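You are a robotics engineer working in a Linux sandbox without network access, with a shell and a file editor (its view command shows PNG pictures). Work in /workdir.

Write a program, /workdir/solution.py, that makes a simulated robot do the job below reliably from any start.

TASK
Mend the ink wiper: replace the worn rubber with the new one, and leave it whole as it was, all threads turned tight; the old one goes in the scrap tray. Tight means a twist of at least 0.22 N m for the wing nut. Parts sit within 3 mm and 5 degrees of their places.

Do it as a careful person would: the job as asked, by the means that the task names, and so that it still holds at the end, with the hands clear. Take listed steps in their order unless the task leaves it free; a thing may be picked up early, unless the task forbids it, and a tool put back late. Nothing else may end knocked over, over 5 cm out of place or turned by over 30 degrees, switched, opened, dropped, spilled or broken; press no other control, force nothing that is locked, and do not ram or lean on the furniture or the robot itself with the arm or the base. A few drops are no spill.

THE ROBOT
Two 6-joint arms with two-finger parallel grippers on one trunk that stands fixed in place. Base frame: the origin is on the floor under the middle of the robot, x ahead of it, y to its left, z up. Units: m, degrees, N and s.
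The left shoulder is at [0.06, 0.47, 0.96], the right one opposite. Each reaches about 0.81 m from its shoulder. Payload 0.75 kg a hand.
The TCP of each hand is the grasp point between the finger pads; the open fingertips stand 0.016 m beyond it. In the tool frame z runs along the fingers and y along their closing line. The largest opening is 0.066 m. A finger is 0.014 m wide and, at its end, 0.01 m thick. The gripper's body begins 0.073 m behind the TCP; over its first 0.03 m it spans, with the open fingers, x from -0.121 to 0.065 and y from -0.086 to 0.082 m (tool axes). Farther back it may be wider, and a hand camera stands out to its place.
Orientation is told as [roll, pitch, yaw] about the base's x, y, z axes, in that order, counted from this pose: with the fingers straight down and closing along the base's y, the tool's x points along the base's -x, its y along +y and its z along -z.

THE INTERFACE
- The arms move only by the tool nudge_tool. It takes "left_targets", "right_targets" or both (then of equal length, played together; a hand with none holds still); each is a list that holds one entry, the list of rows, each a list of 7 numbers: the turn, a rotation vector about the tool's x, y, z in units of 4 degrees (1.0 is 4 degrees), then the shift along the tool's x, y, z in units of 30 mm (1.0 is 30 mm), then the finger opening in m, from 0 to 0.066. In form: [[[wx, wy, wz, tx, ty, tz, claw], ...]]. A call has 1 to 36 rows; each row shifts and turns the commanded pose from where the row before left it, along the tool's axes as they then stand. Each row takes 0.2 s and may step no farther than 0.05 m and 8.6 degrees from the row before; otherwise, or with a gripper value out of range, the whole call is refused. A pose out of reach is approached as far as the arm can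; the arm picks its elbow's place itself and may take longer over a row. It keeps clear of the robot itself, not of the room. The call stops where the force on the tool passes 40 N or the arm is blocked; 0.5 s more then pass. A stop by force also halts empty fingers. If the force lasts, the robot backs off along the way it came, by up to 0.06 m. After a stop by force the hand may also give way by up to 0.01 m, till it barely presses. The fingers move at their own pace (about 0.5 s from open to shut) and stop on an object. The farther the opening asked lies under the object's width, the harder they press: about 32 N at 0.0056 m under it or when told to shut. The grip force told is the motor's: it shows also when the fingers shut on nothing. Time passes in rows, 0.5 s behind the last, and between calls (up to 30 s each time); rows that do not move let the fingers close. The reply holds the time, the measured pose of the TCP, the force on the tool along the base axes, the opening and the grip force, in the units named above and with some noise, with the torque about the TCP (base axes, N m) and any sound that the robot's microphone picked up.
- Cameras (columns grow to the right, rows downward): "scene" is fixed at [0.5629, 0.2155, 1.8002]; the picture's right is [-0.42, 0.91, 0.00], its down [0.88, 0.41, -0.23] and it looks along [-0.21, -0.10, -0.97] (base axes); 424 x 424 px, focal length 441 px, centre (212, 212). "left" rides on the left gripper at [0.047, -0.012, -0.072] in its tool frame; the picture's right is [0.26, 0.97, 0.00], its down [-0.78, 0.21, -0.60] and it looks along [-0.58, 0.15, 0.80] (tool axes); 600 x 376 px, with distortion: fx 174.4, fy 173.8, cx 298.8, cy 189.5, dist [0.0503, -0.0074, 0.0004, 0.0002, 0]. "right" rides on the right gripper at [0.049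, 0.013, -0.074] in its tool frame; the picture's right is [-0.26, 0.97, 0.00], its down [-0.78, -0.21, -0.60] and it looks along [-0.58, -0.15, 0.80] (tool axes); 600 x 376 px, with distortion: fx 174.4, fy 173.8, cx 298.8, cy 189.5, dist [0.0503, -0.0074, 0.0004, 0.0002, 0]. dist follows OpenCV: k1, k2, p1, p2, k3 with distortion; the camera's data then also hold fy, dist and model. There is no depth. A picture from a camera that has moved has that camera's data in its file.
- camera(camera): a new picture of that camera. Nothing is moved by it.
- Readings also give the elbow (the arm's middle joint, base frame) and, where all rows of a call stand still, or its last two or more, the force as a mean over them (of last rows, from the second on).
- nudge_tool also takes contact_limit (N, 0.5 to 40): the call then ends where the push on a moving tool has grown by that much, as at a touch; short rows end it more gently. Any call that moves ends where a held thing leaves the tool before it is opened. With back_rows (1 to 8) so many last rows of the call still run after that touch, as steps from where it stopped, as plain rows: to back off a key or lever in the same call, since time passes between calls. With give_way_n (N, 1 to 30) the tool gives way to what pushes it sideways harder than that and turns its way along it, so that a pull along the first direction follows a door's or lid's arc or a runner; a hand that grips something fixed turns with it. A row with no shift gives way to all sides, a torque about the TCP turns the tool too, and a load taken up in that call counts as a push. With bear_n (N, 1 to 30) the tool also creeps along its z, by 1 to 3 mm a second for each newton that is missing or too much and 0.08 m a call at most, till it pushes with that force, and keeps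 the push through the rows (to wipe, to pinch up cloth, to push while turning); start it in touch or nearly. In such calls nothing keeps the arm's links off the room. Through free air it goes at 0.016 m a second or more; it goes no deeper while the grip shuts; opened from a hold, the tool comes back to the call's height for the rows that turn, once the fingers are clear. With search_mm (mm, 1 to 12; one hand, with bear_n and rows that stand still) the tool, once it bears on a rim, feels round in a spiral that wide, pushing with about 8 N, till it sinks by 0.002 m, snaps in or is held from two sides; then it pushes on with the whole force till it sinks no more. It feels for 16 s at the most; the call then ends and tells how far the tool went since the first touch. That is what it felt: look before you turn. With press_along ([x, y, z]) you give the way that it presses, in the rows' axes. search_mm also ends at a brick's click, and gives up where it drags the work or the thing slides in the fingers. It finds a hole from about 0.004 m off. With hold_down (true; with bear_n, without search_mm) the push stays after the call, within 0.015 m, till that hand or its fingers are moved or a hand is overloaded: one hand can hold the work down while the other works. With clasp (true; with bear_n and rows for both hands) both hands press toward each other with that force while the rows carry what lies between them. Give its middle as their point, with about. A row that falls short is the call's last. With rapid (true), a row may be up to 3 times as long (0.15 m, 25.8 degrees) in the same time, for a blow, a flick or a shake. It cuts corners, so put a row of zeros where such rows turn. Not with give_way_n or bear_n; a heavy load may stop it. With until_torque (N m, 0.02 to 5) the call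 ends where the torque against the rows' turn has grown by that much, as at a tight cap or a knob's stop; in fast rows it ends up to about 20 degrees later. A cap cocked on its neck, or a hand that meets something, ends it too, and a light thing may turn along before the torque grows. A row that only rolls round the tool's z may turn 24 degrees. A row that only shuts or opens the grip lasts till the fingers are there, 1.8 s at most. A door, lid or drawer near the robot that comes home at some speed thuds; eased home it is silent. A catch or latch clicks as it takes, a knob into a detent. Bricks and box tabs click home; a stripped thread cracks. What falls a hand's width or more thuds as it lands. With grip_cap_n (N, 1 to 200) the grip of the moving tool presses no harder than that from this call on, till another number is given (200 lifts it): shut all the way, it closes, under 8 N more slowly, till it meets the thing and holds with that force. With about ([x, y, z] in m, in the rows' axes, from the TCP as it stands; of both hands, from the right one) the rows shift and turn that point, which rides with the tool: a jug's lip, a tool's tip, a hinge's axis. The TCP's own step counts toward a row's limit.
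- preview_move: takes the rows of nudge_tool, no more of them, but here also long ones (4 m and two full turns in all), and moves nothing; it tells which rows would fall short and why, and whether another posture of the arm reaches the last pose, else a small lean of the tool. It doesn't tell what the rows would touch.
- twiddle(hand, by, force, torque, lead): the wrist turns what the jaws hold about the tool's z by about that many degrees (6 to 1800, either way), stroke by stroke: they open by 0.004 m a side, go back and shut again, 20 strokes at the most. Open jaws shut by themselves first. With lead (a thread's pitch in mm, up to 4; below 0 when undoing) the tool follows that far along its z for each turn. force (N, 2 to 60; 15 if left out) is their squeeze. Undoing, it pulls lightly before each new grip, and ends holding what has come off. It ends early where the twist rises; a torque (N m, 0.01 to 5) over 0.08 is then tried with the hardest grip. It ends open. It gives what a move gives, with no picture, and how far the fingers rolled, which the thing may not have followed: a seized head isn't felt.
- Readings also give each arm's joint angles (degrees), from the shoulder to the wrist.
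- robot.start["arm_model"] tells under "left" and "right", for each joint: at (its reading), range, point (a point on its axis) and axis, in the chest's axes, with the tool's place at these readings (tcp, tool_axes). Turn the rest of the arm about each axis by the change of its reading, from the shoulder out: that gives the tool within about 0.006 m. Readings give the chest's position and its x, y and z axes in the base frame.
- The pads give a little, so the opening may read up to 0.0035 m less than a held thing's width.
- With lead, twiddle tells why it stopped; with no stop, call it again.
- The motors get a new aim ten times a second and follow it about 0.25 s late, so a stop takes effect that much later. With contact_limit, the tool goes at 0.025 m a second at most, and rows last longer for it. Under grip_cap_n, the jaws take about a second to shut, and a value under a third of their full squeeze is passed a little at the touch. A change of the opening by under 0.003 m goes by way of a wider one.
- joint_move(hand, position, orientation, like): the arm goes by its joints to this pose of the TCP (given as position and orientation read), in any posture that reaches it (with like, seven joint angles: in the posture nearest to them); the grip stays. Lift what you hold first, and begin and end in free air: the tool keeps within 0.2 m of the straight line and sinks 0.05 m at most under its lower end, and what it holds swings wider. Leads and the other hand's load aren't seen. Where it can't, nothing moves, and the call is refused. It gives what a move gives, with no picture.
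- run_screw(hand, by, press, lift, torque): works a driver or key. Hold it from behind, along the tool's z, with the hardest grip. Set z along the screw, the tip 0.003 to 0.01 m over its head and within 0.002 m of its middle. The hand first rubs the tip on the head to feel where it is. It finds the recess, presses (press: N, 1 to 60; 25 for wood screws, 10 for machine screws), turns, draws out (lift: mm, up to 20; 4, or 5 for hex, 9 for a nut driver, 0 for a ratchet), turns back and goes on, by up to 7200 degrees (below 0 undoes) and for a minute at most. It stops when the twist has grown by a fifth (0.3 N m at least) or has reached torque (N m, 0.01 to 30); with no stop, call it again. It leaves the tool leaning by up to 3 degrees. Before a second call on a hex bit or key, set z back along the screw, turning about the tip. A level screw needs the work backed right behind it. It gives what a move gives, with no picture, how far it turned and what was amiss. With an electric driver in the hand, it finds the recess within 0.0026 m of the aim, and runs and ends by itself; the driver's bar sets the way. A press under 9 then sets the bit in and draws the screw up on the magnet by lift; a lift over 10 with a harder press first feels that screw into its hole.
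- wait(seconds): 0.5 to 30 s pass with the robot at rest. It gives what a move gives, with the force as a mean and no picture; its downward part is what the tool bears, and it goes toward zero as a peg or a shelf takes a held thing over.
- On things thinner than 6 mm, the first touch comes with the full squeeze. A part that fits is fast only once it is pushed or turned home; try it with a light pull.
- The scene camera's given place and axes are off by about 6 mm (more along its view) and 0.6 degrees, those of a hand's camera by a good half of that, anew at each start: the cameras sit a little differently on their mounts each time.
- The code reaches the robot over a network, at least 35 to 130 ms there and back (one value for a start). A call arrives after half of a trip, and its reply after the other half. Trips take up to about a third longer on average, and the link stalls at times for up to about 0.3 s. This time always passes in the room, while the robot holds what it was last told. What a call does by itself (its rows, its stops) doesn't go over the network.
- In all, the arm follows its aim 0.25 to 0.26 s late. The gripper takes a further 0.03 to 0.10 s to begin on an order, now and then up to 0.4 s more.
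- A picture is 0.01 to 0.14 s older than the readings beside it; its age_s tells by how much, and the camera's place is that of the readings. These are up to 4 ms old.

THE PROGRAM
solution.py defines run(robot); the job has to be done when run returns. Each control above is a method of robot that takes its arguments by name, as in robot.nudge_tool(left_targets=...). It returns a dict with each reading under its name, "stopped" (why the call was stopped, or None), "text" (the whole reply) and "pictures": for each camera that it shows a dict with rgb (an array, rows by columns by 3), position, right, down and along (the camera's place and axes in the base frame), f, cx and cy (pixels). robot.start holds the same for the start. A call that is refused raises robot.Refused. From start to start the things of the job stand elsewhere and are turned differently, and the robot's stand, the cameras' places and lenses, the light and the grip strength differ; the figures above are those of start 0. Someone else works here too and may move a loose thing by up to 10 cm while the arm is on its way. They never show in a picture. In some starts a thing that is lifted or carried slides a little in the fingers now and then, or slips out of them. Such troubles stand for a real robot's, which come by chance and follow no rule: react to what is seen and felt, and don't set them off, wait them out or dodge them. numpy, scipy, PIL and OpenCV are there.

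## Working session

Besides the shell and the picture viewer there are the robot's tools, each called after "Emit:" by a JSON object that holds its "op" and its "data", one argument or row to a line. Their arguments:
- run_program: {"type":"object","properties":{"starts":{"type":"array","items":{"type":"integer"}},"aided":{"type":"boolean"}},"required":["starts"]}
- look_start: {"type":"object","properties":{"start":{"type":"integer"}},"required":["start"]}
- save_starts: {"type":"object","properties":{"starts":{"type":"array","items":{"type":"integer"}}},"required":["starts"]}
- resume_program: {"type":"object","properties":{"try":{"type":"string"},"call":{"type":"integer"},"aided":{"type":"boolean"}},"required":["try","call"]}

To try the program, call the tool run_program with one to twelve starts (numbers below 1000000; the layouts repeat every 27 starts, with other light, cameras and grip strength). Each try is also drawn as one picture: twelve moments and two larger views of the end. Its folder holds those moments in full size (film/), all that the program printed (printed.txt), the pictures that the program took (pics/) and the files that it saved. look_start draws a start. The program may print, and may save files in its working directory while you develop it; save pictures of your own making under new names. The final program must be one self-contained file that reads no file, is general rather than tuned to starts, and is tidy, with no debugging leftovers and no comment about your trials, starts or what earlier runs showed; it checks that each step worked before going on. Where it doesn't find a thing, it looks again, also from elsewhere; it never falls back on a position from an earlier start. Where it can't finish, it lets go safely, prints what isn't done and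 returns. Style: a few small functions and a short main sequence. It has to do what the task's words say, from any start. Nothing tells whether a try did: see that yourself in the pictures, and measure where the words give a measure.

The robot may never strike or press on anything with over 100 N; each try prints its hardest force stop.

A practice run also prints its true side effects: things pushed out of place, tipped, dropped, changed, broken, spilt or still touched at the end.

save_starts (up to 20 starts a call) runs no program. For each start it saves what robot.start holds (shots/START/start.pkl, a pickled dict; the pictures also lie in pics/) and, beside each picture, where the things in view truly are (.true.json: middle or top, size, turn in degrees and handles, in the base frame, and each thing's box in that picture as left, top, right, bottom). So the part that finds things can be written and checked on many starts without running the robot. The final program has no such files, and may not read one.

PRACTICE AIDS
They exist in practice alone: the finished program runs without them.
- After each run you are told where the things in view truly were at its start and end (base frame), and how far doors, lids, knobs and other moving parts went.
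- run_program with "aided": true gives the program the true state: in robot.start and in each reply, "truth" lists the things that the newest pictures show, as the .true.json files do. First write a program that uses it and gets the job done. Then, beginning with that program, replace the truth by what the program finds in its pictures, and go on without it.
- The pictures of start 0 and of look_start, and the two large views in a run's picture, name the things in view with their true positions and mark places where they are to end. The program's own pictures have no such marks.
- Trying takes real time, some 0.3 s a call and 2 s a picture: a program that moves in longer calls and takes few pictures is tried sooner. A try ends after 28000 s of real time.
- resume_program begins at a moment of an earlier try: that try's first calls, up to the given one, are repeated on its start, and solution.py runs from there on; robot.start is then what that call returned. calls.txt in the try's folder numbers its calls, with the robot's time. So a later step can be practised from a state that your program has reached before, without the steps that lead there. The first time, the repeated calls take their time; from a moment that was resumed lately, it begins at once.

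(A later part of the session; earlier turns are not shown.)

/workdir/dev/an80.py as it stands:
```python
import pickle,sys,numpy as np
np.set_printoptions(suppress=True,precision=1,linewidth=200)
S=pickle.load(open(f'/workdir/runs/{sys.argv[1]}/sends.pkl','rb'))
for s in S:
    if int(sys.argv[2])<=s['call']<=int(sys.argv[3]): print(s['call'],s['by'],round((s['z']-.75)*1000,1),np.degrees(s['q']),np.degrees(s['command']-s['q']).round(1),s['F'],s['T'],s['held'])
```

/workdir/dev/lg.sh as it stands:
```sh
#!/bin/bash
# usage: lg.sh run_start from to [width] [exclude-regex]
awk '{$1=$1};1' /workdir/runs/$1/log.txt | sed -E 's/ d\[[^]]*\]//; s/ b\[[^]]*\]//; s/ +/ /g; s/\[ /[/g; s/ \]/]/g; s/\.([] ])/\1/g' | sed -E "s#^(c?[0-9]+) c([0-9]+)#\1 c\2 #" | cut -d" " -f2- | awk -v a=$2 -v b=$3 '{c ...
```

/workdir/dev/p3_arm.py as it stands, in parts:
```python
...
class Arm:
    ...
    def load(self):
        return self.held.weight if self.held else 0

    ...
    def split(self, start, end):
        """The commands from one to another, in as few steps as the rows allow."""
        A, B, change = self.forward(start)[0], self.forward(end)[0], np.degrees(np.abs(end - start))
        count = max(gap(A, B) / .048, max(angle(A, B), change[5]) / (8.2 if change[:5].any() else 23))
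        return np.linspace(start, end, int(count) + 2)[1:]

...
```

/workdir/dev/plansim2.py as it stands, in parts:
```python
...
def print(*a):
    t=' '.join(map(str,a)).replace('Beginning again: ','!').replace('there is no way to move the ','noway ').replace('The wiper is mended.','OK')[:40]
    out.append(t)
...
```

View /workdir/runs/036_start306/film.png

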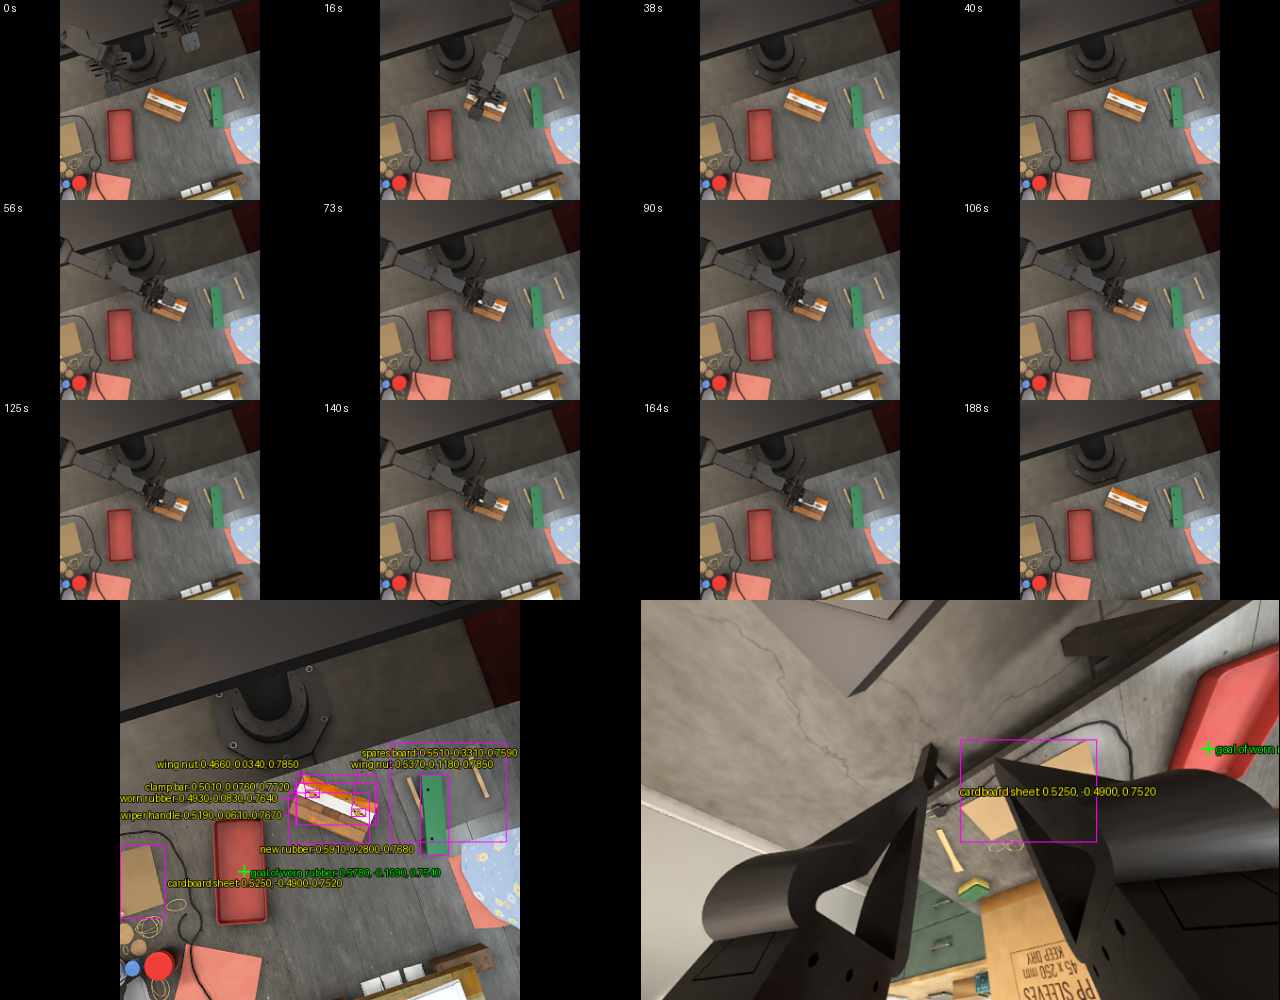

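```bash
cd /workdir/dev; python an80.py 036_start306 40 84; echo; python an80.py 036_start319 1604 1620;echo; python an80.py 036_start319 1680 1712
```

```text
40 steer 51.5 [51.3 63.1 39.2 -1.7 48.9  3.6] [-0.2 -0.5 -1.   0.2  0.   0.4] [-1.0, -0.5, 0.3] [-0.13, 0.09, 0.0] 
41 steer 52.0 [51.3 63.1 39.2 -1.8 48.3  3.6] [-0.  -0.3 -0.6  0.2 -0.3  0. ] [2.1, 2.9, 1.4] [-0.12, 0.1, 0.01] 
42 steer 49.5 [51.3 63.3 39.3 -1.6 47.9  3.5] [ 0.1 -0.2 -0.6  0.1 -0.1 -0. ] [2.5, 2.2, 1.1] [-0.08, 0.15, -0.05] 
43 steer 46.9 [51.3 63.2 39.9 -1.7 47.4  3.5] [-0.1  0.1 -1.1  0.1  0.2  0.3] [1.7, 1.9, 2.5] [-0.12, 0.1, -0.02] 
44 steer 44.3 [51.3 63.4 40.1 -1.7 47.   3.6] [-0.2  0.1 -0.9 -0.  -0.2  0.2] [-0.3, -1.3, 2.6] [-0.15, 0.04, -0.02] 
45 steer 40.1 [51.3 63.4 41.  -1.7 46.1  3.6] [-0.2  0.4 -1.6 -0.1  0.4  0.1] [1.6, 2.0, 2.8] [-0.17, 0.09, -0.03] 
46 steer 34.5 [51.3 64.  41.  -1.8 45.3  3.1] [-0.2  0.1 -1.5  0.  -0.1  0.3] [-5.4, -5.3, 4.0] [-0.09, 0.19, 0.04] 
47 steer 38.5 [51.3 64.  40.3 -1.9 45.6  3.3] [-0.2 -1.1 -0.8  0.1 -0.1  0.5] [-5.5, -7.2, -1.0] [0.09, -0.1, 0.0] 
48 steer 38.1 [51.3 64.  40.1 -1.9 46.5  3.6] [ 0.1 -0.7 -0.9  0.  -0.2  0.2] [-3.3, -5.6, 0.2] [0.04, -0.1, 0.01] 
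49 steer 39.0 [51.3 64.1 39.8 -1.7 46.6  3.7] [ 0.2 -0.7 -0.8 -0.2 -0.4 -0.4] [-7.4, -8.7, 1.3] [-0.14, 0.02, 0.03] 
50 steer 34.5 [51.3 64.5 39.7 -1.8 46.4  3.5] [ 0.2 -0.3 -0.6 -0.1 -0.3 -0.2] [-10.4, -12.3, 4.1] [0.11, 0.06, 0.07] 
51 press 34.5 [51.3 64.5 39.8 -1.8 46.3  3.5] [-0.  -0.7 -1.1  0.   0.1  0. ] [-7.2, -9.5, 0.0] [0.1, -0.15, 0.03] 
52 grip 34.5 [51.3 64.6 39.6 -1.8 46.5  3.4] [-0.  -0.8 -0.9 -0.1 -0.2  0.1] [-7.5, -9.8, -0.2] [0.31, -0.23, 0.0] 
53 steer 35.4 [51.3 64.5 39.5 -1.6 47.1  3.6] [ 0.  -2.3 -0.8 -0.1 -0.4 -0. ] [-4.2, -3.1, -5.1] [0.08, -0.15, -0.03] wiper
54 steer 35.6 [51.3 64.6 39.3 -1.6 47.3  3.4] [ 0.  -2.6 -0.6 -0.1 -0.6 -0. ] [7.2, 8.5, -6.3] [-0.12, 0.19, 0.0] wiper
55 steer 35.9 [51.3 64.4 39.5 -1.6 47.1  3.4] [ 0.  -2.8 -0.9 -0.  -0.1  0.3] [6.5, 7.8, -6.9] [0.06, 0.12, -0.01] wiper
56 steer 35.5 [51.3 64.5 39.5 -1.6 47.1  3.4] [ 0.  -3.1 -1.   0.  -0.1  0.4] [7.6, 8.9, -7.3] [0.02, -0.02, 0.04] wiper
57 steer 35.7 [51.3 64.4 39.6 -1.7 47.1  3.6] [-0.  -3.3 -1.2  0.1 -0.2  0.2] [1.6, 4.0, -8.9] [0.12, -0.03, -0.01] wiper
58 steer 36.6 [51.3 64.5 39.3 -2.  46.9  2.8] [-0.  -3.7 -0.9  0.4 -0.5  0.5] [2.6, 2.7, -8.4] [0.14, 0.0, 0.0] wiper
59 steer 37.1 [51.3 64.5 39.3 -1.9 47.2  3. ] [ 0.1 -4.  -1.   0.3 -0.3  0.6] [4.9, 7.2, -9.5] [0.15, -0.02, 0.01] wiper
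60 steer 37.5 [51.3 64.4 39.4 -1.8 47.1  3.3] [ 0.2 -4.2 -1.2  0.2  0.1  0.4] [15.1, 18.7, -11.4] [-0.06, 0.04, -0.05] wiper
61 steer 37.5 [51.4 64.4 39.4 -1.6 47.1  3.4] [ 0.1 -4.4 -1.4  0.   0.1  0.3] [15.4, 18.1, -12.1] [-0.17, 0.13, 0.04] wiper
62 press 267.6 [ 16.  -24.7 122.3  -0.9  85.5   2.2] [ 0.  -0.7 -0.7 -0.   0.1  0.1] [-1.1, -1.3, -2.9] [0.09, -0.18, 0.04] 
63 grip 267.8 [ 16.  -24.8 122.3  -1.   85.4   2.2] [ 0.  -0.6 -0.7 -0.   0.2  0.1] [-0.8, -0.5, -2.6] [0.1, -0.12, 0.0] 
64 steer 39.3 [51.3 64.2 39.2 -1.5 47.7  3.6] [ 0.1 -4.7 -1.3 -0.1 -0.4  0.2] [5.2, 7.5, -11.7] [0.1, -0.09, 0.05] wiper
65 steer 42.7 [51.4 64.2 38.7 -1.6 47.7  3.3] [ 0.1 -5.  -1.   0.1 -0.2  0. ] [10.2, 12.1, -12.5] [0.14, 0.04, 0.03] wiper
66 steer 43.1 [51.4 64.1 38.8 -1.6 47.9  3.4] [ 0.1 -5.3 -1.4  0.1  0.4  0.3] [19.3, 24.4, -14.4] [0.1, 0.06, -0.03] wiper
67 steer 42.2 [51.5 64.3 38.4 -1.7 49.   3.2] [ 0.  -5.8 -1.   0.2 -0.6  0.5] [13.4, 15.4, -15.3] [0.11, -0.02, -0.02] wiper
69 press 268.5 [ 16.  -24.8 122.2  -1.   85.5   2.2] [ 0.  -0.5 -0.4  0.  -0.   0. ] [1.0, 0.3, 1.3] [-0.09, 0.13, -0.02] 
70 grip 268.4 [ 16.  -24.8 122.2  -1.   85.5   2.2] [-0.  -0.5 -0.4  0.  -0.   0. ] [0.6, 1.0, 1.6] [-0.09, 0.16, 0.0] 
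71 steer 41.5 [51.5 64.2 38.6 -1.7 48.8  3.2] [-0.  -2.2 -0.4  0.1  0.   0.2] [7.2, 8.9, -9.1] [0.09, -0.03, 0.0] wiper
72 steer 43.1 [51.5 64.2 38.4 -1.5 49.1  3.4] [ 0.  -4.2 -0.5 -0.1 -0.3  0.1] [15.0, 18.4, -13.9] [-0.09, 0.19, -0.04] wiper
73 steer 46.7 [51.4 64.1 38.1 -1.3 48.9  3.4] [-0.1 -4.4 -0.6 -0.2  0.  -0.1] [20.0, 24.1, -13.8] [-0.18, 0.12, 0.04] wiper
75 press 268.1 [ 16.  -24.7 122.2  -1.   85.5   2.2] [-0.  -0.6 -0.5 -0.  -0.   0. ] [1.1, 1.5, -0.3] [-0.05, -0.03, -0.01] 
76 grip 268.1 [ 16.  -24.7 122.2  -1.   85.5   2.2] [-0.  -0.6 -0.5 -0.  -0.   0. ] [0.3, 0.5, 0.4] [-0.05, -0.03, -0.01] 
77 steer 47.7 [51.5 64.1 37.8 -1.6 49.6  3.2] [-0.  -2.1 -0.2  0.1 -0.3  0.2] [0.0, -1.4, -7.0] [0.1, -0.07, 0.01] wiper
79 press 268.1 [ 16.  -24.8 122.2  -1.   85.5   2.2] [-0.  -0.5 -0.5  0.  -0.   0. ] [0.7, 0.3, 0.5] [0.03, -0.02, 0.01] 
80 grip 268.1 [ 16.  -24.8 122.2  -1.   85.5   2.2] [-0.  -0.5 -0.5  0.  -0.   0. ] [0.6, 0.0, 0.3] [-0.05, -0.02, 0.0] 
81 steer 41.5 [51.4 64.  38.9 -1.5 49.4  3.3] [ 0.  -2.  -1.3 -0.   0.7  0.1] [4.9, 6.3, -8.8] [0.09, -0.09, -0.01] wiper
83 press 268.0 [ 16.  -24.8 122.3  -1.   85.5   2.2] [ 0.  -0.5 -0.5  0.   0.  -0. ] [0.5, -0.2, 0.8] [-0.02, 0.0, -0.04] 
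84 grip 268.0 [ 16.  -24.8 122.3  -1.   85.5   2.2] [ 0.  -0.5 -0.5  0.   0.  -0. ] [1.1, 0.2, 0.1] [-0.04, -0.02, -0.02] 

1604 steer 57.8 [-53.7  35.8  92.6  21.3  29.  -45.9] [-0.1 -0.2 -0.4  0.6  0.2 -0.5] [0.7, -0.9, 1.9] [0.11, 0.06, -0.08] 
1605 steer 53.4 [-53.6  36.3  92.7  21.7  29.  -46.5] [ 0.1 -0.3 -0.4  0.5  0.4 -0.2] [-0.1, 0.0, 1.7] [-0.1, -0.01, 0.05] 
1606 steer 48.7 [-53.6  36.8  92.7  21.7  28.8 -46.5] [ 0.1 -0.5 -0.3  0.7 -0.3 -0.4] [-0.3, -0.9, 2.8] [0.14, 0.11, -0.1] 
1607 steer 44.7 [-53.6  37.3  92.7  22.1  28.3 -46.7] [-0.1 -0.4 -0.3  0.6 -0.3 -0.5] [-1.7, 1.1, 2.3] [0.05, -0.08, -0.06] 
1608 steer 42.9 [-53.6  37.6  92.8  22.7  27.6 -47.3] [-0.2 -0.3 -0.4  0.3 -0.1 -0.3] [-0.1, -0.6, 2.1] [0.11, 0.11, -0.08] 
1609 steer 39.5 [-53.6  38.   92.8  22.9  27.2 -48. ] [-0.2 -0.3 -0.4  0.4  0.1 -0.2] [-1.4, 0.6, 2.2] [0.01, -0.03, -0.07] 
1610 steer 36.1 [-53.6  38.3  92.9  23.3  27.  -48.4] [-0.2 -0.3 -0.4  0.3 -0.1  0. ] [-0.5, 0.4, 2.6] [0.14, 0.09, -0.08] 
1611 press 36.3 [-53.6  38.3  92.8  23.2  26.8 -48.5] [ 0.  -1.1 -0.6  0.1  0.2  0.2] [1.7, -2.1, 0.2] [0.1, 0.11, -0.05] 
1612 grip 36.3 [-53.7  38.3  92.8  23.   27.  -48.3] [ 0.1 -1.  -0.6  0.2  0.1 -0.1] [-1.9, 1.5, -0.4] [-0.27, -0.17, 0.11] 
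1613 steer 36.1 [-53.6  38.3  92.8  22.8  27.2 -48.1] [ 0.  -2.6 -0.6  0.1  0.1  0.3] [3.4, -4.6, -6.6] [-0.07, -0.15, 0.0] wiper
1614 steer 37.6 [-53.6  38.1  92.9  22.6  27.5 -47.3] [-0.2 -2.7 -0.7  0.1 -0.1 -0.1] [5.0, -5.9, -6.8] [0.12, 0.23, 0.02] wiper
1615 steer 40.9 [-53.6  37.7  93.   22.3  27.1 -47.5] [-0.3 -2.7 -0.8  0.1 -0.1 -0.1] [4.9, -4.8, -8.8] [0.14, 0.21, 0.02] wiper
1616 steer 43.8 [-53.7  37.4  92.9  21.8  27.3 -46.9] [-0.3 -2.7 -0.8  0.3  0.1 -0.3] [2.9, -2.5, -9.7] [-0.07, -0.02, 0.06] wiper
1617 steer 44.8 [-53.8  37.2  92.9  21.3  27.8 -46.4] [-0.2 -2.9 -0.9  0.5  0.  -0.6] [1.8, -2.5, -9.6] [-0.14, 0.01, 0.07] wiper
1618 steer 45.5 [-53.8  37.1  92.8  21.1  28.2 -46.1] [-0.3 -3.  -0.9  0.6 -0.4 -0.7] [0.2, 0.0, -10.5] [-0.07, -0.05, 0.08] wiper
1619 steer 49.3 [-53.8  36.7  92.9  21.1  28.1 -46.1] [-0.3 -2.8 -0.9  0.4 -0.6 -0.5] [2.2, -3.4, -8.3] [0.12, 0.07, -0.07] wiper

1680 steer 46.5 [-46.3  55.2  56.5  13.2  45.2 -34.8] [ 0.1 -0.2 -0.6  0.3  0.2 -0.3] [1.6, -0.7, 2.3] [0.08, 0.12, -0.02] 
1681 steer 41.9 [-46.4  55.6  56.5  13.1  45.  -34.8] [-0.  -0.4 -0.4  0.4 -0.4 -0.5] [-2.3, 3.3, 2.4] [0.11, 0.13, -0.02] 
1682 steer 38.9 [-46.4  56.   56.5  13.3  44.2 -35.2] [ 0.1 -0.4 -0.3  0.3 -0.2 -0.2] [1.1, -1.4, 1.7] [0.13, 0.06, -0.08] 
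1683 steer 38.0 [-46.4  56.   56.7  13.5  43.6 -35.4] [ 0.2 -0.2 -0.5  0.3  0.2 -0.1] [1.9, -0.2, 2.8] [0.14, 0.08, -0.09] 
1684 steer 34.8 [-46.4  56.2  56.8  13.6  43.9 -35.5] [ 0.2 -0.3 -0.6  0.2  0.2 -0.1] [-1.8, 3.1, 2.5] [0.09, -0.02, -0.01] 
1685 steer 35.8 [-46.3  56.2  56.8  13.7  43.3 -35.5] [ 0.2 -1.  -0.7 -0.1  0.1 -0.1] [3.1, -3.6, -0.5] [0.08, 0.1, -0.01] 
1686 steer 35.2 [-46.3  56.2  56.7  13.4  43.9 -35.5] [ 0.1 -1.  -0.6  0.2 -0.  -0.2] [-5.6, 5.9, -0.6] [-0.1, -0.16, -0.05] 
1687 steer 36.7 [-46.3  56.3  56.3  13.3  44.2 -34.9] [-0.1 -1.1 -0.3  0.2 -0.6 -0.3] [-3.8, 4.2, 0.8] [0.04, 0.11, 0.0] 
1688 steer 36.6 [-46.4  56.2  56.5  13.1  44.  -35.2] [-0.1 -1.  -0.7  0.1  0.5 -0.2] [2.3, -1.2, -0.5] [-0.13, -0.09, 0.04] 
1689 steer 36.0 [-46.4  56.2  56.4  13.1  44.2 -35.1] [-0.1 -1.1 -0.6 -0.   0.3  0.2] [0.5, -0.6, -1.3] [-0.09, -0.09, 0.01] 
1690 steer 36.1 [-46.4  56.3  56.3  13.1  44.3 -35. ] [-0.1 -1.1 -0.5  0.  -0.4  0.1] [0.5, 0.0, -0.4] [0.03, 0.12, 0.01] 
1691 press 36.3 [-46.4  56.2  56.4  13.2  44.  -35.1] [-0.  -1.  -0.7 -0.1  0.3  0.1] [4.2, -4.0, 0.0] [0.09, 0.08, -0.02] 
1692 grip 36.2 [-46.5  56.3  56.3  12.8  44.1 -34.8] [ 0.1 -1.1 -0.5  0.3  0.1 -0.2] [-2.5, 3.3, 0.1] [-0.27, 0.01, 0.02] 
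1693 steer 36.3 [-46.5  56.3  56.2  12.8  44.5 -34.7] [ 0.1 -2.6 -0.4  0.3 -0.1  0.1] [7.1, -7.7, -6.4] [0.01, 0.12, -0.08] wiper
1694 steer 36.3 [-46.6  56.3  56.2  12.5  44.6 -34.4] [ 0.2 -2.9 -0.5  0.5 -0.1 -0.1] [1.1, -1.6, -7.1] [-0.27, -0.17, 0.04] wiper
1695 steer 36.6 [-46.5  56.2  56.2  12.5  44.7 -34.3] [ 0.2 -3.1 -0.5  0.4 -0.6 -0.4] [5.4, -6.0, -8.6] [0.1, 0.14, 0.01] wiper
1696 steer 37.1 [-46.4  56.1  56.4  12.8  44.5 -34.8] [ 0.1 -3.3 -0.7  0.  -0.6  0. ] [5.3, -6.3, -8.5] [0.19, 0.11, -0.07] wiper
1697 steer 38.5 [-46.4  56.1  56.1  12.7  44.8 -34.7] [-0.2 -3.6 -0.5  0.  -0.8  0.2] [5.4, -5.1, -9.2] [0.09, 0.13, -0.02] wiper
1698 steer 38.5 [-46.5  56.1  56.   12.1  44.9 -34.1] [-0.1 -3.9 -0.5  0.5 -0.2 -0.3] [7.4, -6.9, -10.4] [-0.14, 0.02, 0.08] wiper
1699 steer 38.6 [-46.5  56.   56.1  12.1  45.3 -34.1] [-0.2 -4.2 -0.6  0.5 -0.6 -0.4] [8.3, -9.8, -11.0] [0.14, 0.13, -0.03] wiper
1700 steer 39.7 [-46.6  56.   56.1  12.5  44.7 -34.5] [-0.2 -4.4 -0.8  0.1 -0.4  0. ] [12.0, -11.6, -11.7] [0.14, 0.08, -0.03] wiper
1701 steer 39.9 [-46.5  56.   56.1  12.6  45.  -34.6] [-0.  -4.7 -0.8 -0.1 -0.3  0.4] [11.0, -11.5, -12.7] [-0.02, -0.12, 0.01] wiper
1702 steer 40.2 [-46.5  56.   56.   12.2  45.3 -34. ] [ 0.  -5.1 -0.8  0.2 -0.2 -0.2] [15.2, -15.6, -15.0] [0.02, 0.08, -0.01] wiper
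1703 steer 41.8 [-46.5  55.9  55.7  12.2  45.8 -34.1] [-0.2 -5.4 -0.7  0.1 -0.4 -0.3] [15.9, -15.5, -15.0] [0.1, 0.19, 0.03] wiper
1704 steer 42.1 [-46.6  55.9  55.6  12.   45.9 -34.2] [-0.2 -5.8 -0.8  0.2 -0.1 -0.1] [14.1, -14.4, -15.7] [-0.15, -0.01, 0.03] wiper
1705 steer 42.1 [-46.6  55.9  55.7  12.   46.1 -34.1] [-0.2 -6.1 -1.   0.2 -0.1  0.2] [19.9, -20.6, -16.9] [0.15, 0.17, -0.04] wiper
1706 steer 42.0 [-46.6  55.9  55.5  12.   46.5 -33.8] [-0.2 -6.6 -0.9  0.1 -0.4  0.1] [15.8, -15.6, -17.6] [-0.11, -0.06, 0.07] wiper
1707 steer 42.4 [-46.7  55.8  55.6  11.7  46.2 -33.7] [-0.2 -6.9 -1.1  0.2 -0.6 -0.3] [18.0, -19.4, -19.3] [0.07, 0.15, 0.03] wiper
1708 steer 42.9 [-46.7  55.8  55.6  11.7  46.3 -33.7] [-0.2 -7.3 -1.1  0.1  0.1  0.2] [18.2, -19.7, -20.6] [-0.03, -0.1, 0.02] wiper
1710 steer 41.7 [-46.7  55.7  55.8  11.6  46.8 -33.6] [ 0.  -2.3 -0.2 -0.  -0.1  0.3] [8.2, -6.8, -8.9] [0.07, 0.17, 0.03] wiper
1711 steer 44.9 [-46.6  55.7  55.4  11.6  46.8 -33.2] [ 0.1 -4.1 -0.1 -0.1 -0.4  0.2] [6.8, -8.0, -12.9] [-0.02, -0.06, 0.0] wiper
1712 steer 45.7 [-46.7  55.6  55.2  11.4  47.3 -33.2] [ 0.2 -4.5 -0.2 -0.1 -0.2 -0.1] [11.7, -11.3, -15.8] [-0.11, 0.0, 0.05] wiper
```

```bash
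cd /workdir/dev; cat > an92.py <<'P'
import pickle,glob,numpy as np
np.set_printoptions(suppress=True,precision=1,linewidth=200)
for f in sorted(glob.glob('/workdir/runs/03*/sends.pkl')):
    S=pickle.load(open(f,'rb')); k=1
    while k<len(S):
        if S[k]['held']=='wiper' and S[k-1]['by']=='grip' and not S[k-1]['held'] and S[k]['side']==S[k-1]['side']:
            j=k
            while j<len(S) and S[j]['by']=='steer': j+=1
            L=S[k:j]; lead=np.degrees([s['command'][1]-s['q'][1] for s in L])
            print(f.split('/')[3],S[k]['call'],S[k]['side'][0],'q',np.degrees(S[k]['q']).round(0),'z0 %.0f'%((S[k-1]['z']-.75)*1000),'rise %.0f'%((L[-1]['z']-S[k-1]['z'])*1000),'n',len(L),'lead',lead.min().round(1),'Fz',min(s['F'][2] for s in L),'Fh %.0f'%max(np.hypot(*s['F'][:2]) for s in L),'dq',np.degrees(L[-1]['q']-S[k-1]['q'])[1:3])
            k=j
        k+=1
P
python an92.py
```

```text
030_start75 56 r q [40. 55. 55.  8. 67. 37.] z0 36 rise 13 n 6 lead -3.4 Fz -9.1 Fh 7 dq [-0.7 -1.3]
030_start75 1451 r q [49. 41. 82. 10. 53. 41.] z0 36 rise 11 n 5 lead -2.7 Fz -9.4 Fh 6 dq [-1.  -0.6]
030_start78 44 l q [-42.  50.  64.   6.  62. -49.] z0 35 rise 10 n 5 lead -3.1 Fz -8.6 Fh 8 dq [-0.7 -0.8]
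030_start78 1196 l q [-58.  50.  65.  -3.  68. -31.] z0 35 rise 11 n 6 lead -2.9 Fz -8.8 Fh 7 dq [-0.7 -0.9]
030_start79 49 l q [-35.  50.  65.   9.  55. -37.] z0 35 rise 10 n 5 lead -3.1 Fz -9.3 Fh 6 dq [-0.7 -0.8]
030_start79 1204 l q [-51.  40.  83.   2.  55. -52.] z0 35 rise 10 n 5 lead -2.8 Fz -9.1 Fh 8 dq [-1.2 -0.1]
030_start79 1249 l q [-37.  45.  75.   9.  50. -38.] z0 35 rise 12 n 5 lead -3.1 Fz -9.0 Fh 8 dq [-1.  -0.6]
031_start107 52 r q [39. 50. 64. -1. 67. 22.] z0 35 rise 11 n 5 lead -3.0 Fz -8.7 Fh 12 dq [-0.7 -0.8]
031_start107 1246 r q [49. 35. 94. -1. 52. 27.] z0 34 rise 12 n 5 lead -2.8 Fz -9.2 Fh 6 dq [-1.3 -0.4]
031_start107 1284 r q [46. 38. 87. -0. 55. 25.] z0 35 rise 11 n 3 lead -2.7 Fz -7.6 Fh 5 dq [-1.3 -0.2]
031_start107 1331 r q [42. 42. 81. -2. 57. 29.] z0 29 rise 10 n 4 lead -2.7 Fz -8.9 Fh 10 dq [-1.2  0.1]
031_start81 52 l q [-42.  52.  59.  11.  61. -56.] z0 37 rise 10 n 5 lead -3.4 Fz -9.4 Fh 7 dq [-0.3 -1.5]
031_start81 1224 l q [-54.  46.  71.   9.  54. -44.] z0 38 rise 11 n 5 lead -3.5 Fz -9.3 Fh 3 dq [-0.7 -1.2]
031_start83 128 r q [49. 56. 53.  5. 53. 25.] z0 35 rise 11 n 6 lead -3.4 Fz -9.2 Fh 5 dq [-0.9 -0.2]
031_start83 1321 r q [54. 39. 88. 10. 37. 35.] z0 36 rise 11 n 6 lead -3.0 Fz -9.9 Fh 6 dq [-1.1 -0.3]
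031_start86 61 l q [-31.  53.  58.  11.  61. -63.] z0 35 rise 12 n 6 lead -3.6 Fz -9.2 Fh 4 dq [-0.6 -1.3]
031_start86 1435 l q [ -19.   49.   67.   12.   66. -112.] z0 35 rise 10 n 4 lead -3.1 Fz -7.8 Fh 10 dq [-0.8 -0.5]
031_start87 56 l q [-48.  51.  63.   4.  60. -41.] z0 36 rise 10 n 5 lead -3.1 Fz -8.9 Fh 4 dq [-0.8 -0.6]
031_start87 1247 l q [-57.  46.  72.   1.  54. -27.] z0 36 rise 9 n 5 lead -2.9 Fz -8.7 Fh 3 dq [-0.5 -1.1]
031_start88 50 l q [-37.  52.  59.  13.  68. -67.] z0 35 rise 10 n 5 lead -3.3 Fz -8.9 Fh 5 dq [-0.5 -1. ]
031_start90 48 l q [-37.  59.  47.  12.  70. -98.] z0 37 rise 11 n 5 lead -3.1 Fz -8.4 Fh 15 dq [-0.6 -1. ]
031_start90 1578 r q [47. 46. 76. 27. 40. 66.] z0 36 rise 10 n 6 lead -3.1 Fz -9.5 Fh 9 dq [-1.1 -0.1]
031_start92 61 l q [-38.  53.  58.   8.  63. -78.] z0 34 rise 9 n 5 lead -3.1 Fz -8.3 Fh 11 dq [-0.6 -0.7]
031_start92 1591 l q [-51.  49.  66.   7.  57. -54.] z0 34 rise 10 n 5 lead -3.1 Fz -8.7 Fh 11 dq [-0.7 -0.8]
031_start96 56 r q [46. 54. 55. -2. 72. 28.] z0 36 rise 10 n 5 lead -2.9 Fz -8.0 Fh 14 dq [-0.9 -0.1]
031_start96 1309 r q [57. 50. 63. -1. 69. 16.] z0 34 rise 10 n 5 lead -2.9 Fz -9.1 Fh 7 dq [-0.9 -0.4]
031_start99 54 r q [42. 46. 74. -1. 61. 41.] z0 27 rise 11 n 5 lead -2.9 Fz -8.2 Fh 7 dq [-1.2 -0.1]
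031_start99 1220 r q [48. 47. 72. -1. 63. 39.] z0 27 rise 10 n 5 lead -2.8 Fz -8.8 Fh 7 dq [-1.1  0.1]
032_start107 53 r q [39. 50. 64. -1. 66. 22.] z0 36 rise 10 n 6 lead -3.1 Fz -8.9 Fh 8 dq [-0.8 -0.5]
032_start107 1487 r q [ 50.  26. 109.  -1.  45.  31.] z0 36 rise 10 n 4 lead -2.3 Fz -9.5 Fh 4 dq [-1.4 -0.2]
032_start107 1527 r q [43. 43. 77. -1. 60. 23.] z0 34 rise 10 n 5 lead -3.2 Fz -9.8 Fh 4 dq [-0.9 -0.5]
032_start32 53 l q [-31.  54.  57.  10.  62. -63.] z0 36 rise 13 n 5 lead -3.3 Fz -9.1 Fh 6 dq [-0.7 -1.2]
032_start32 1568 l q [ -19.   46.   72.   13.   62. -106.] z0 36 rise 10 n 6 lead -2.9 Fz -9.3 Fh 6 dq [-1.1  0. ]
032_start34 48 l q [-37.  53.  58.  13.  68. -67.] z0 35 rise 10 n 6 lead -3.0 Fz -9.0 Fh 11 dq [-1.  -0.1]
032_start38 45 l q [-37.  54.  57.   9.  65. -78.] z0 36 rise 11 n 7 lead -3.3 Fz -9.0 Fh 10 dq [-0.8 -0.7]
032_start40 53 l q [-46.  51.  60.  -2.  70. -32.] z0 35 rise 11 n 4 lead -3.1 Fz -8.1 Fh 6 dq [-0.7 -0.9]
032_start40 1632 l q [-51.  54.  55.   7.  70. -64.] z0 38 rise 12 n 6 lead -3.4 Fz -8.1 Fh 8 dq [-0.8 -0.8]
032_start49 57 l q [-48.  50.  64.   1.  57. -28.] z0 35 rise 10 n 5 lead -3.2 Fz -9.4 Fh 10 dq [-0.9 -0.3]
032_start49 2261 l q [-56.  42.  81.  -3.  49. -15.] z0 37 rise 11 n 6 lead -2.7 Fz -9.6 Fh 5 dq [-1.  -0.4]
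032_start86 49 l q [-31.  54.  57.  11.  62. -63.] z0 35 rise 9 n 5 lead -2.9 Fz -8.2 Fh 15 dq [-0.9 -0.2]
032_start88 52 l q [-37.  52.  60.  12.  66. -67.] z0 36 rise 11 n 6 lead -3.1 Fz -9.2 Fh 5 dq [-0.9 -0.4]
032_start88 274 l q [-31.  52.  62.  12.  65. -71.] z0 28 rise 10 n 6 lead -2.8 Fz -9.1 Fh 8 dq [-1.  -0.2]
032_start88 530 l q [-36.  51.  62.  11.  63. -56.] z0 29 rise 10 n 5 lead -3.1 Fz -8.6 Fh 6 dq [-0.5 -1.3]
032_start88 860 l q [-37.  53.  59.  11.  64. -54.] z0 30 rise 11 n 3 lead -2.8 Fz -5.6 Fh 5 dq [-1.  -0.3]
032_start88 1561 l q [-37.  42.  79.  12.  56. -57.] z0 36 rise 11 n 4 lead -2.9 Fz -8.8 Fh 6 dq [-1.  -0.5]
032_start96 55 r q [46. 55. 54. -3. 73. 28.] z0 35 rise 10 n 4 lead -3.0 Fz -7.8 Fh 11 dq [-0.5 -0.9]
032_start96 1454 r q [58. 51. 63. -3. 68. 19.] z0 34 rise 10 n 5 lead -2.8 Fz -9.1 Fh 10 dq [-1.1 -0.1]
032_start99 47 r q [42. 46. 73. -1. 62. 41.] z0 27 rise 10 n 6 lead -2.8 Fz -9.0 Fh 11 dq [-1.1  0.1]
033_start109 57 l q [-51.  49.  67.  -6.  52.  16.] z0 30 rise 9 n 5 lead -3.0 Fz -9.2 Fh 5 dq [-0.8 -0.4]
033_start109 1410 l q [-61.  46.  72.  -8.  52.  28.] z0 35 rise 21 n 6 lead -3.3 Fz -9.2 Fh 10 dq [-1.9 -0.6]
033_start109 1447 l q [-57.  44.  77.  -8.  49.  23.] z0 29 rise 11 n 5 lead -2.9 Fz -9.5 Fh 7 dq [-1.2 -0.2]
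033_start115 52 l q [-37.  53.  58.  12.  68. -67.] z0 36 rise 11 n 6 lead -3.2 Fz -10.0 Fh 8 dq [-0.9 -0.6]
033_start115 546 l q [-30.  54.  58.  13.  69. -75.] z0 29 rise 10 n 4 lead -2.7 Fz -7.8 Fh 9 dq [-1.  0.]
033_start115 1459 l q [-39.  43.  78.  12.  56. -59.] z0 35 rise 11 n 5 lead -2.9 Fz -8.8 Fh 6 dq [-1.  -0.5]
033_start118 46 l q [-39.  38.  89.  -0.  53. -53.] z0 27 rise 10 n 5 lead -2.5 Fz -9.3 Fh 5 dq [-1.2 -0.2]
033_start118 1206 l q [-45.  42.  82.   1.  58. -53.] z0 29 rise 10 n 4 lead -2.8 Fz -8.6 Fh 7 dq [-1.1 -0.2]
033_start121 48 l q [-46.  52.  61.  -2.  69. -33.] z0 34 rise 9 n 4 lead -2.9 Fz -8.2 Fh 10 dq [-0.4 -1.1]
033_start121 1279 l q [-50.  40.  84.  -3.  58. -49.] z0 36 rise 10 n 4 lead -2.9 Fz -8.9 Fh 6 dq [-0.8 -0.5]
033_start122 1263 r q [52. 47. 72.  3. 52. 13.] z0 35 rise 9 n 5 lead -2.9 Fz -9.1 Fh 7 dq [-0.9 -0.3]
033_start124 47 l q [-49.  54.  59.  -3.  67.   4.] z0 26 rise 10 n 6 lead -3.0 Fz -8.9 Fh 8 dq [-0.9 -0.4]
033_start124 1392 l q [-54.  52.  61.  -3.  66.  -9.] z0 28 rise 11 n 6 lead -3.0 Fz -9.0 Fh 5 dq [-0.8 -0.8]
033_start125 45 l q [-41.  50.  63.   4.  65. -25.] z0 35 rise 11 n 4 lead -2.8 Fz -7.2 Fh 8 dq [-0.5 -1.3]
033_start125 1497 l q [-57.  50.  63.   6.  65.  16.] z0 35 rise 9 n 5 lead -3.1 Fz -8.3 Fh 7 dq [-0.3 -1.3]
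033_start128 1403 l q [-48.  46.  74.  -3.  59. -49.] z0 26 rise 9 n 6 lead -2.9 Fz -8.4 Fh 6 dq [-0.9 -0.3]
033_start130 48 l q [-48.  50.  65.   1.  57. -28.] z0 35 rise 10 n 6 lead -3.1 Fz -9.3 Fh 9 dq [-0.8 -0.5]
033_start130 2269 l q [-56.  42.  81.   3.  49. -35.] z0 36 rise 11 n 5 lead -3.0 Fz -10.0 Fh 3 dq [-0.9 -0.8]
033_start131 44 r q [ 45.  41.  81.   1.  57. -90.] z0 35 rise 11 n 5 lead -2.8 Fz -9.7 Fh 4 dq [-1.  -0.4]
033_start131 1181 r q [52. 49. 66.  0. 63. 73.] z0 35 rise 11 n 5 lead -3.2 Fz -8.6 Fh 9 dq [-0.7 -0.8]
035_start272 194 r q [49. 57. 53.  6. 53. 26.] z0 36 rise 10 n 8 lead -4.4 Fz -10.7 Fh 17 dq [-0.3 -1.6]
035_start272 1417 r q [54. 40. 88. 21. 29. 47.] z0 36 rise 10 n 5 lead -3.0 Fz -9.1 Fh 10 dq [-1.2  0.2]
035_start275 48 l q [-31.  54.  57.  10.  62. -63.] z0 36 rise 10 n 6 lead -3.3 Fz -9.0 Fh 6 dq [-0.7 -0.8]
035_start279 49 r q [51. 65. 38. -0. 48.  4.] z0 36 rise 12 n 6 lead -4.0 Fz -9.4 Fh 18 dq [-0.2 -2.1]
035_start279 507 l q [-37.  54.  61.  30.  53. -71.] z0 30 rise 12 n 8 lead -3.2 Fz -9.0 Fh 11 dq [-1.3  0. ]
035_start288 46 r q [42. 46. 74. -1. 61. 41.] z0 28 rise 10 n 5 lead -2.9 Fz -9.8 Fh 6 dq [-0.6 -1. ]
035_start288 1672 r q [53. 43. 78. -1. 59. 24.] z0 29 rise 11 n 5 lead -2.9 Fz -9.1 Fh 4 dq [-0.8 -0.9]
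036_start275 246 l q [-26.  56.  55.  20.  57. -71.] z0 30 rise 10 n 4 lead -3.1 Fz -8.1 Fh 14 dq [-1. -0.]
036_start275 630 l q [-20.  45.  81.  38.  42. -85.] z0 30 rise 10 n 5 lead -2.7 Fz -8.1 Fh 8 dq [-1.2  0. ]
036_start275 1445 l q [-17.  60.  49.  25.  53. -63.] z0 31 rise 10 n 11 lead -5.1 Fz -12.7 Fh 23 dq [-0.8 -0.5]
036_start275 1565 l q [-20.  53.  61.  21.  51. -61.] z0 28 rise 10 n 6 lead -3.1 Fz -9.1 Fh 10 dq [-0.8 -0.6]
036_start275 2124 l q [-34.  59.  51.  26.  50. -58.] z0 37 rise 52 n 41 lead -6.8 Fz -20.2 Fh 39 dq [-2.1 -7.1]
036_start279 50 r q [51. 65. 39. -1. 48.  4.] z0 35 rise 9 n 9 lead -4.7 Fz -12.1 Fh 27 dq [-0.5 -0.7]
036_start279 1525 r q [46. 53. 63. 24. 48. 66.] z0 37 rise 10 n 6 lead -3.2 Fz -9.0 Fh 8 dq [-0.9 -0.2]
036_start288 56 r q [42. 46. 73. -1. 62. 41.] z0 29 rise 10 n 4 lead -2.9 Fz -8.7 Fh 7 dq [-1.  -0.2]
036_start288 1244 r q [56. 38. 87. -1. 56. 25.] z0 36 rise 11 n 5 lead -2.7 Fz -9.1 Fh 6 dq [-1.2 -0.3]
036_start302 54 l q [-31.  54.  57.  10.  62. -63.] z0 36 rise 11 n 6 lead -3.4 Fz -10.3 Fh 3 dq [-0.6 -1.2]
036_start302 1507 l q [ -21.   48.   67.   11.   67. -120.] z0 35 rise 10 n 5 lead -3.0 Fz -9.6 Fh 6 dq [-0.7 -0.7]
036_start304 46 l q [-37.  53.  58.  13.  68. -67.] z0 35 rise 12 n 6 lead -3.3 Fz -8.7 Fh 5 dq [-0.8 -0.9]
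036_start304 1558 l q [-39.  40.  83.  14.  55. -61.] z0 37 rise 10 n 5 lead -2.8 Fz -8.9 Fh 3 dq [-0.9 -0.4]
036_start306 53 r q [51. 64. 39. -2. 47.  4.] z0 35 rise 3 n 9 lead -4.4 Fz -12.1 Fh 24 dq [-0.2 -0.3]
036_start315 46 r q [42. 46. 74. -1. 61. 41.] z0 27 rise 11 n 5 lead -2.8 Fz -8.8 Fh 7 dq [-1.2 -0.1]
036_start315 2009 r q [53. 35. 94. -1. 52. 25.] z0 28 rise 11 n 5 lead -2.6 Fz -9.0 Fh 5 dq [-1.3 -0.2]
036_start318 49 r q [40. 55. 53.  9. 69. 37.] z0 36 rise 11 n 5 lead -3.4 Fz -8.7 Fh 7 dq [-0.5 -1.1]
036_start318 1262 r q [53. 42. 80.  7. 53. 28.] z0 37 rise 11 n 5 lead -2.8 Fz -9.8 Fh 7 dq [-1.1 -0.4]
036_start319 45 l q [-48.  50.  64.   1.  57. -28.] z0 35 rise 10 n 6 lead -3.1 Fz -9.3 Fh 5 dq [-0.8 -0.5]
036_start319 1613 l q [-54.  38.  93.  23.  27. -48.] z0 36 rise 13 n 7 lead -3.0 Fz -10.5 Fh 8 dq [-1.6  0. ]
036_start319 1693 l q [-46.  56.  56.  13.  44. -35.] z0 36 rise 43 n 52 lead -7.3 Fz -20.6 Fh 38 dq [-1.7 -6.8]
036_start329 54 l q [-31.  54.  57.  11.  62. -63.] z0 35 rise 11 n 5 lead -3.3 Fz -8.7 Fh 9 dq [-0.9 -0.4]
036_start329 891 l q [-24.  57.  51.   2.  64.  83.] z0 32 rise 11 n 6 lead -3.1 Fz -8.1 Fh 15 dq [-0.5 -1.3]
036_start329 1695 l q [ -31.   34.   96.   12.   52. -115.] z0 36 rise 11 n 5 lead -2.5 Fz -9.1 Fh 3 dq [-1.3 -0.3]
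036_start331 49 l q [-37.  53.  58.  13.  68. -67.] z0 36 rise 10 n 6 lead -3.1 Fz -8.5 Fh 10 dq [-0.6 -0.9]
036_start331 551 l q [-30.  48.  69.  13.  61. -71.] z0 28 rise 12 n 4 lead -2.8 Fz -7.3 Fh 7 dq [-1.2 -0.2]
036_start331 664 l q [-37.  56.  54.  10.  67. -53.] z0 28 rise 10 n 4 lead -2.8 Fz -6.4 Fh 10 dq [-0.9 -0.1]
036_start331 1444 l q [-36.  40.  83.   2.  60. -46.] z0 36 rise 12 n 5 lead -2.8 Fz -9.2 Fh 4 dq [-1.1 -0.4]
036_start333 52 r q [51. 65. 38. -1. 48.  4.] z0 39 rise 11 n 7 lead -4.0 Fz -9.7 Fh 18 dq [-0.3 -1.7]
036_start333 307 l q [-37.  52.  65.  29.  50. -69.] z0 29 rise 10 n 7 lead -3.1 Fz -9.1 Fh 14 dq [-1.2  0.1]
036_start333 1377 l q [-43.  51.  65.  20.  53. -55.] z0 35 rise 14 n 7 lead -3.5 Fz -9.4 Fh 8 dq [-1.1 -0.8]
036_start333 1517 l q [ -28.   56.   57.   31.   72. -101.] z0 35 rise 12 n 7 lead -3.2 Fz -9.4 Fh 11 dq [-1.2 -0. ]
```

```bash
cd /workdir/dev; cat > an92.py <<'P'
import pickle,glob,numpy as np
np.set_printoptions(suppress=True,precision=1,linewidth=200)
rows=[]; other=[]
for f in sorted(glob.glob('/workdir/runs/03*/sends.pkl')):
    S=pickle.load(open(f,'rb')); k=1
    while k<len(S):
        if S[k]['held'] and S[k-1]['by']=='grip' and not S[k-1]['held'] and S[k]['side']==S[k-1]['side'] and S[k]['by']=='steer':
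            j=k
            while j<len(S) and S[j]['by']=='steer' and j<k+12: j+=1
            L=S[k:j]; lead=np.degrees([s['command'][1]-s['q'][1] for s in L]); J=S[k]['J']
            t=abs(J[2,1]); e=t-abs(J[2,2]); w=t-abs(J[2,4])*0; q=S[k]['q']
            (rows if S[k]['held']=='wiper' else other).append((round(t,3),round(e,3),round(abs(J[2,4]),3),lead.min().round(1),len(L),f.split('/')[3],S[k]['call'],S[k]['held']))
            k=j
        k+=1
for r in sorted(rows)[-26:]: print(*r)
print()
for r in sorted(other)[-16:]: print(*r)
P
python an92.py; grep -h "arm_model" -r /workdir/start0 2>/dev/null | head -3
```

```text
0.578 0.282 0.011 -2.8 4 036_start331 664 wiper
0.579 0.274 0.023 -3.4 5 031_start81 52 wiper
0.581 0.257 0.048 -3.1 6 031_start90 1578 wiper
0.581 0.27 0.031 -3.5 7 036_start333 1377 wiper
0.583 0.276 0.025 -3.6 6 031_start86 61 wiper
0.583 0.277 0.023 -3.4 6 036_start302 54 wiper
0.584 0.277 0.023 -3.3 6 035_start275 48 wiper
0.584 0.277 0.024 -3.3 5 036_start329 54 wiper
0.584 0.278 0.023 -2.9 5 032_start86 49 wiper
0.585 0.277 0.025 -3.3 5 032_start32 53 wiper
0.591 0.287 0.013 -3.1 5 031_start90 48 wiper
0.593 0.274 0.03 -3.1 7 036_start333 307 wiper
0.596 0.284 0.027 -3.1 6 036_start329 891 wiper
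0.599 0.278 0.027 -3.2 8 035_start279 507 wiper
0.603 0.276 0.042 -3.1 6 036_start275 1565 wiper
0.608 0.283 0.035 -3.1 4 036_start275 246 wiper
0.61 0.275 0.048 -3.2 6 036_start279 1525 wiper
0.624 0.283 0.058 -3.4 6 031_start83 128 wiper
0.625 0.283 0.058 -4.4 8 035_start272 194 wiper
0.639 0.283 0.075 -5.8 12 036_start319 1693 wiper
0.64 0.289 0.051 -5.1 11 036_start275 1445 wiper
0.644 0.287 0.058 -5.5 12 036_start275 2124 wiper
0.684 0.296 0.097 -4.4 9 036_start306 53 wiper
0.684 0.297 0.096 -4.7 9 036_start279 50 wiper
0.686 0.297 0.096 -4.0 7 036_start333 52 wiper
0.686 0.297 0.097 -4.0 6 035_start279 49 wiper

0.649 0.293 0.058 -3.0 11 036_start304 571 worn rubber
0.65 0.289 0.074 -2.6 6 035_start275 848 clamp bar
0.65 0.294 0.058 -2.9 11 032_start88 685 worn rubber
0.656 0.291 0.084 -2.9 9 032_start34 788 clamp bar
0.656 0.296 0.071 -3.0 7 032_start34 1014 new rubber
0.658 0.286 0.097 -2.8 5 035_start279 1125 wing nut
0.659 0.291 0.076 -2.9 8 036_start329 1639 worn rubber
0.661 0.287 0.099 -2.6 6 035_start279 936 wing nut
0.661 0.291 0.087 -2.8 6 036_start275 974 clamp bar
0.662 0.298 0.073 -2.9 6 033_start115 744 clamp bar
0.663 0.296 0.069 -2.8 12 033_start115 600 worn rubber
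0.664 0.287 0.097 -2.9 12 032_start46 519 worn rubber
0.667 0.29 0.091 -3.0 11 033_start127 474 worn rubber
0.669 0.297 0.071 -2.9 9 036_start275 2052 worn rubber
0.67 0.292 0.095 -2.8 7 036_start302 825 clamp bar
0.678 0.294 0.096 -2.6 12 032_start46 637 worn rubber
```

```bash
cd /workdir/dev; ./lg.sh 036_start319 0 100 170 "creep" | head -40; grep -n "release\|wiper_leg\|update" /workdir/runs/036_start319/log.txt | cut -c1-130 | head -40
```

```text
c0  ===== true_up wiper
c0  survey
c5  update wiper [452.5 18.7 750 -72]
c5  update scrap tray [484.4 -235.7 750 -24] scrap[476 -223 765]y-115.0t0
c5  update new rubber [510.1 250 762 92] new[511 267 765]y92.0t15
c12  mount [-0.5 1.2 -4.4 -0.2 0 0.2] 0.88
c13  locate wiper [-19.9 2.5 -2.8 2.6 2.2 -2.4] s0.93 n385 k2
c22  mount [4.8 -3.4 1.8 0.1 0.4 0.1] 0.89
c23  locate wiper [-4.6 0.4 -5.9 1.9 -6.4 7.1] s0.95 n310 k2
c23  survey wiper
c26  true_up -> [7.6 -14.2 3.1 -2.9 1.8 2.4] [3.7 -13 3.5 5.5 3.7 -7.1] board [442.3 266.2 82] spares[441 280 759]y-98.0t0 edge 0.348
c26  ===== put_by wing nut0
c26  survey
c27  wiper_leg left g0.4 [3.8 -85.4 0 0 0 -8]
c27  examine wiper
c29  locate wiper [-0.2 -0.2 0.5 0.1 -0 -0.2] s0.96 n375 k2
c29  wiper_leg left g0.4 [4.1 -85.3 0 0 0 -8]
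c29  take left wiper g0.4
c31  locate wiper [-0.9 -0.9 -0.8 0.4 -0 -0.3] s0.95 n226 k2
c33  locate wiper [-0.6 0.1 0.2 0.2 -0.1 -0.2] s0.97 n208 k2
c44  closed w25.1 [-9.9 -0.2 35.4]
c51  regard [-0.3 -0.6 0.4 -0.1 -0.4 -0] s0.94 n99 k4 rel [0.4 -0.1 10.5 -0 -0.3 0.2] true
c52  lay left
c60  release lead 0.25 T 0.04 F [-0.7, -0.5, 6.7] w 0.0251
c68  examine wing nut0
c70  locate wiper [3.8 1.4 0.2 -0.1 -0.3 0.6] s0.95 n378 k2
c70  unscrew wing nut0
c70  approach wing nut0 1
c70  examine wing nut0
c72  locate wiper [0.2 0.4 0.1 -0 -0 0] s0.97 n383 k2
c74  locate wiper [-0.4 -1.8 -0.1 -0.1 -0.3 -0.4] s0.96 n401 k2
c74  size_up -> [26 0] fit z 26.0 s0.71 true [-55 0.7 35 0]t0 [54.2 -0 35 0]t0
c74  poise left wing nut0 1 0
c76  locate wiper [-0.1 0.7 0.4 0.2 0.1 0.1] s0.83 n206 k2
c76  size_up -> [26 -1.1] fit z 26.0 s0.75 true [-55 0.7 35 0]t0 [54.2 -0 35 0]t0
c100  wind -> False roll 63 z 26.5 w32.4 T0.03 F[-0.7, 2.3, 11.0]
3:  10 c5     update wiper [452.5  18.7 750.  -72. ] 
4:  10 c5     update scrap tray [ 484.4 -235.7  750.   -24. ] scrap[ 476. -223.  765.]y-115.0t0
5:  10 c5     update new rubber [510.1 250.  762.   92. ] new[511. 267. 765.]y92.0t15
14:  39 c27   wiper_leg left g0.4 [  3.8 -85.4   0.    0.    0.   -8. ]
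17:  45 c29   wiper_leg left g0.4 [  4.1 -85.3   0.    0.    0.   -8. ]
27:  73 c60    release lead 0.25 T 0.04 F [-0.7, -0.5, 6.7] w 0.0251
89: 286 c258   release lead -0.05 T 0.06 F [0.3, 0.7, 12.2] w 0.0323
164: 529 c488   release lead 0.25 T -0.05 F [-3.7, -1.2, 17.3] w 0.0325
185: 590 c542   release lead -0.08 T -0.03 F [-7.3, 7.7, 8.2] w 0.025
209: 661 c609   release lead 0.66 T -0.05 F [0.8, 0.0, 5.0] w 0.0491
241: 741 c685   release lead -0.32 T 0.05 F [0.6, -1.3, 12.3] w 0.0491
280: 824 c766   release lead 0.29 T -0.02 F [-1.1, 4.1, 8.6] w 0.0252
313: 903 c847    release lead -0.29 T 0.02 F [1.4, 0.0, 9.4] w 0.0324
345: 992 c927   release lead -0.46 T -0.02 F [-0.9, 1.4, 4.4] w 0.0325
401:1228 c1128  release lead 2.69 T 0.41 F [0.0, -1.0, 19.5] w 0.0032
456:1351 c1258   release lead -0.35 T -0.01 F [-5.2, -4.3, 9.4] w 0.0326
487:1424 c1330  release lead 0.03 T -0.01 F [0.8, -0.5, 6.6] w 0.0326
553:1698 c1572  release lead 3.29 T 0.47 F [1.2, -2.9, 19.5] w 0.0035
565:1720 c1591 wiper_leg left g0.0 [ 4.3 19.5  0.   0.   0.   8. ]
568:1725 c1593 wiper_leg left g1.1 [ 53.  111.8   0.    0.    0.    8. ]
578:1764 c1631  release lead -0.43 T 0.14 F [-7.0, 7.3, 3.8] w 0.0249
584:1792 c1651 wiper_leg left g1.1 [-12.7  -6.1   0.    0.    0.    0. ]
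591:1810 c1663 wiper_leg left g1.1 [-12.7  -6.1   0.    0.    0.    0. ]
594:1816 c1665 wiper_leg left g1.1 [-12.8  -6.1   0.    0.    0.    0. ]
632:1920 c1785  release lead -0.16 T 0.06 F [-5.4, 5.7, 5.5] w 0.0251
```

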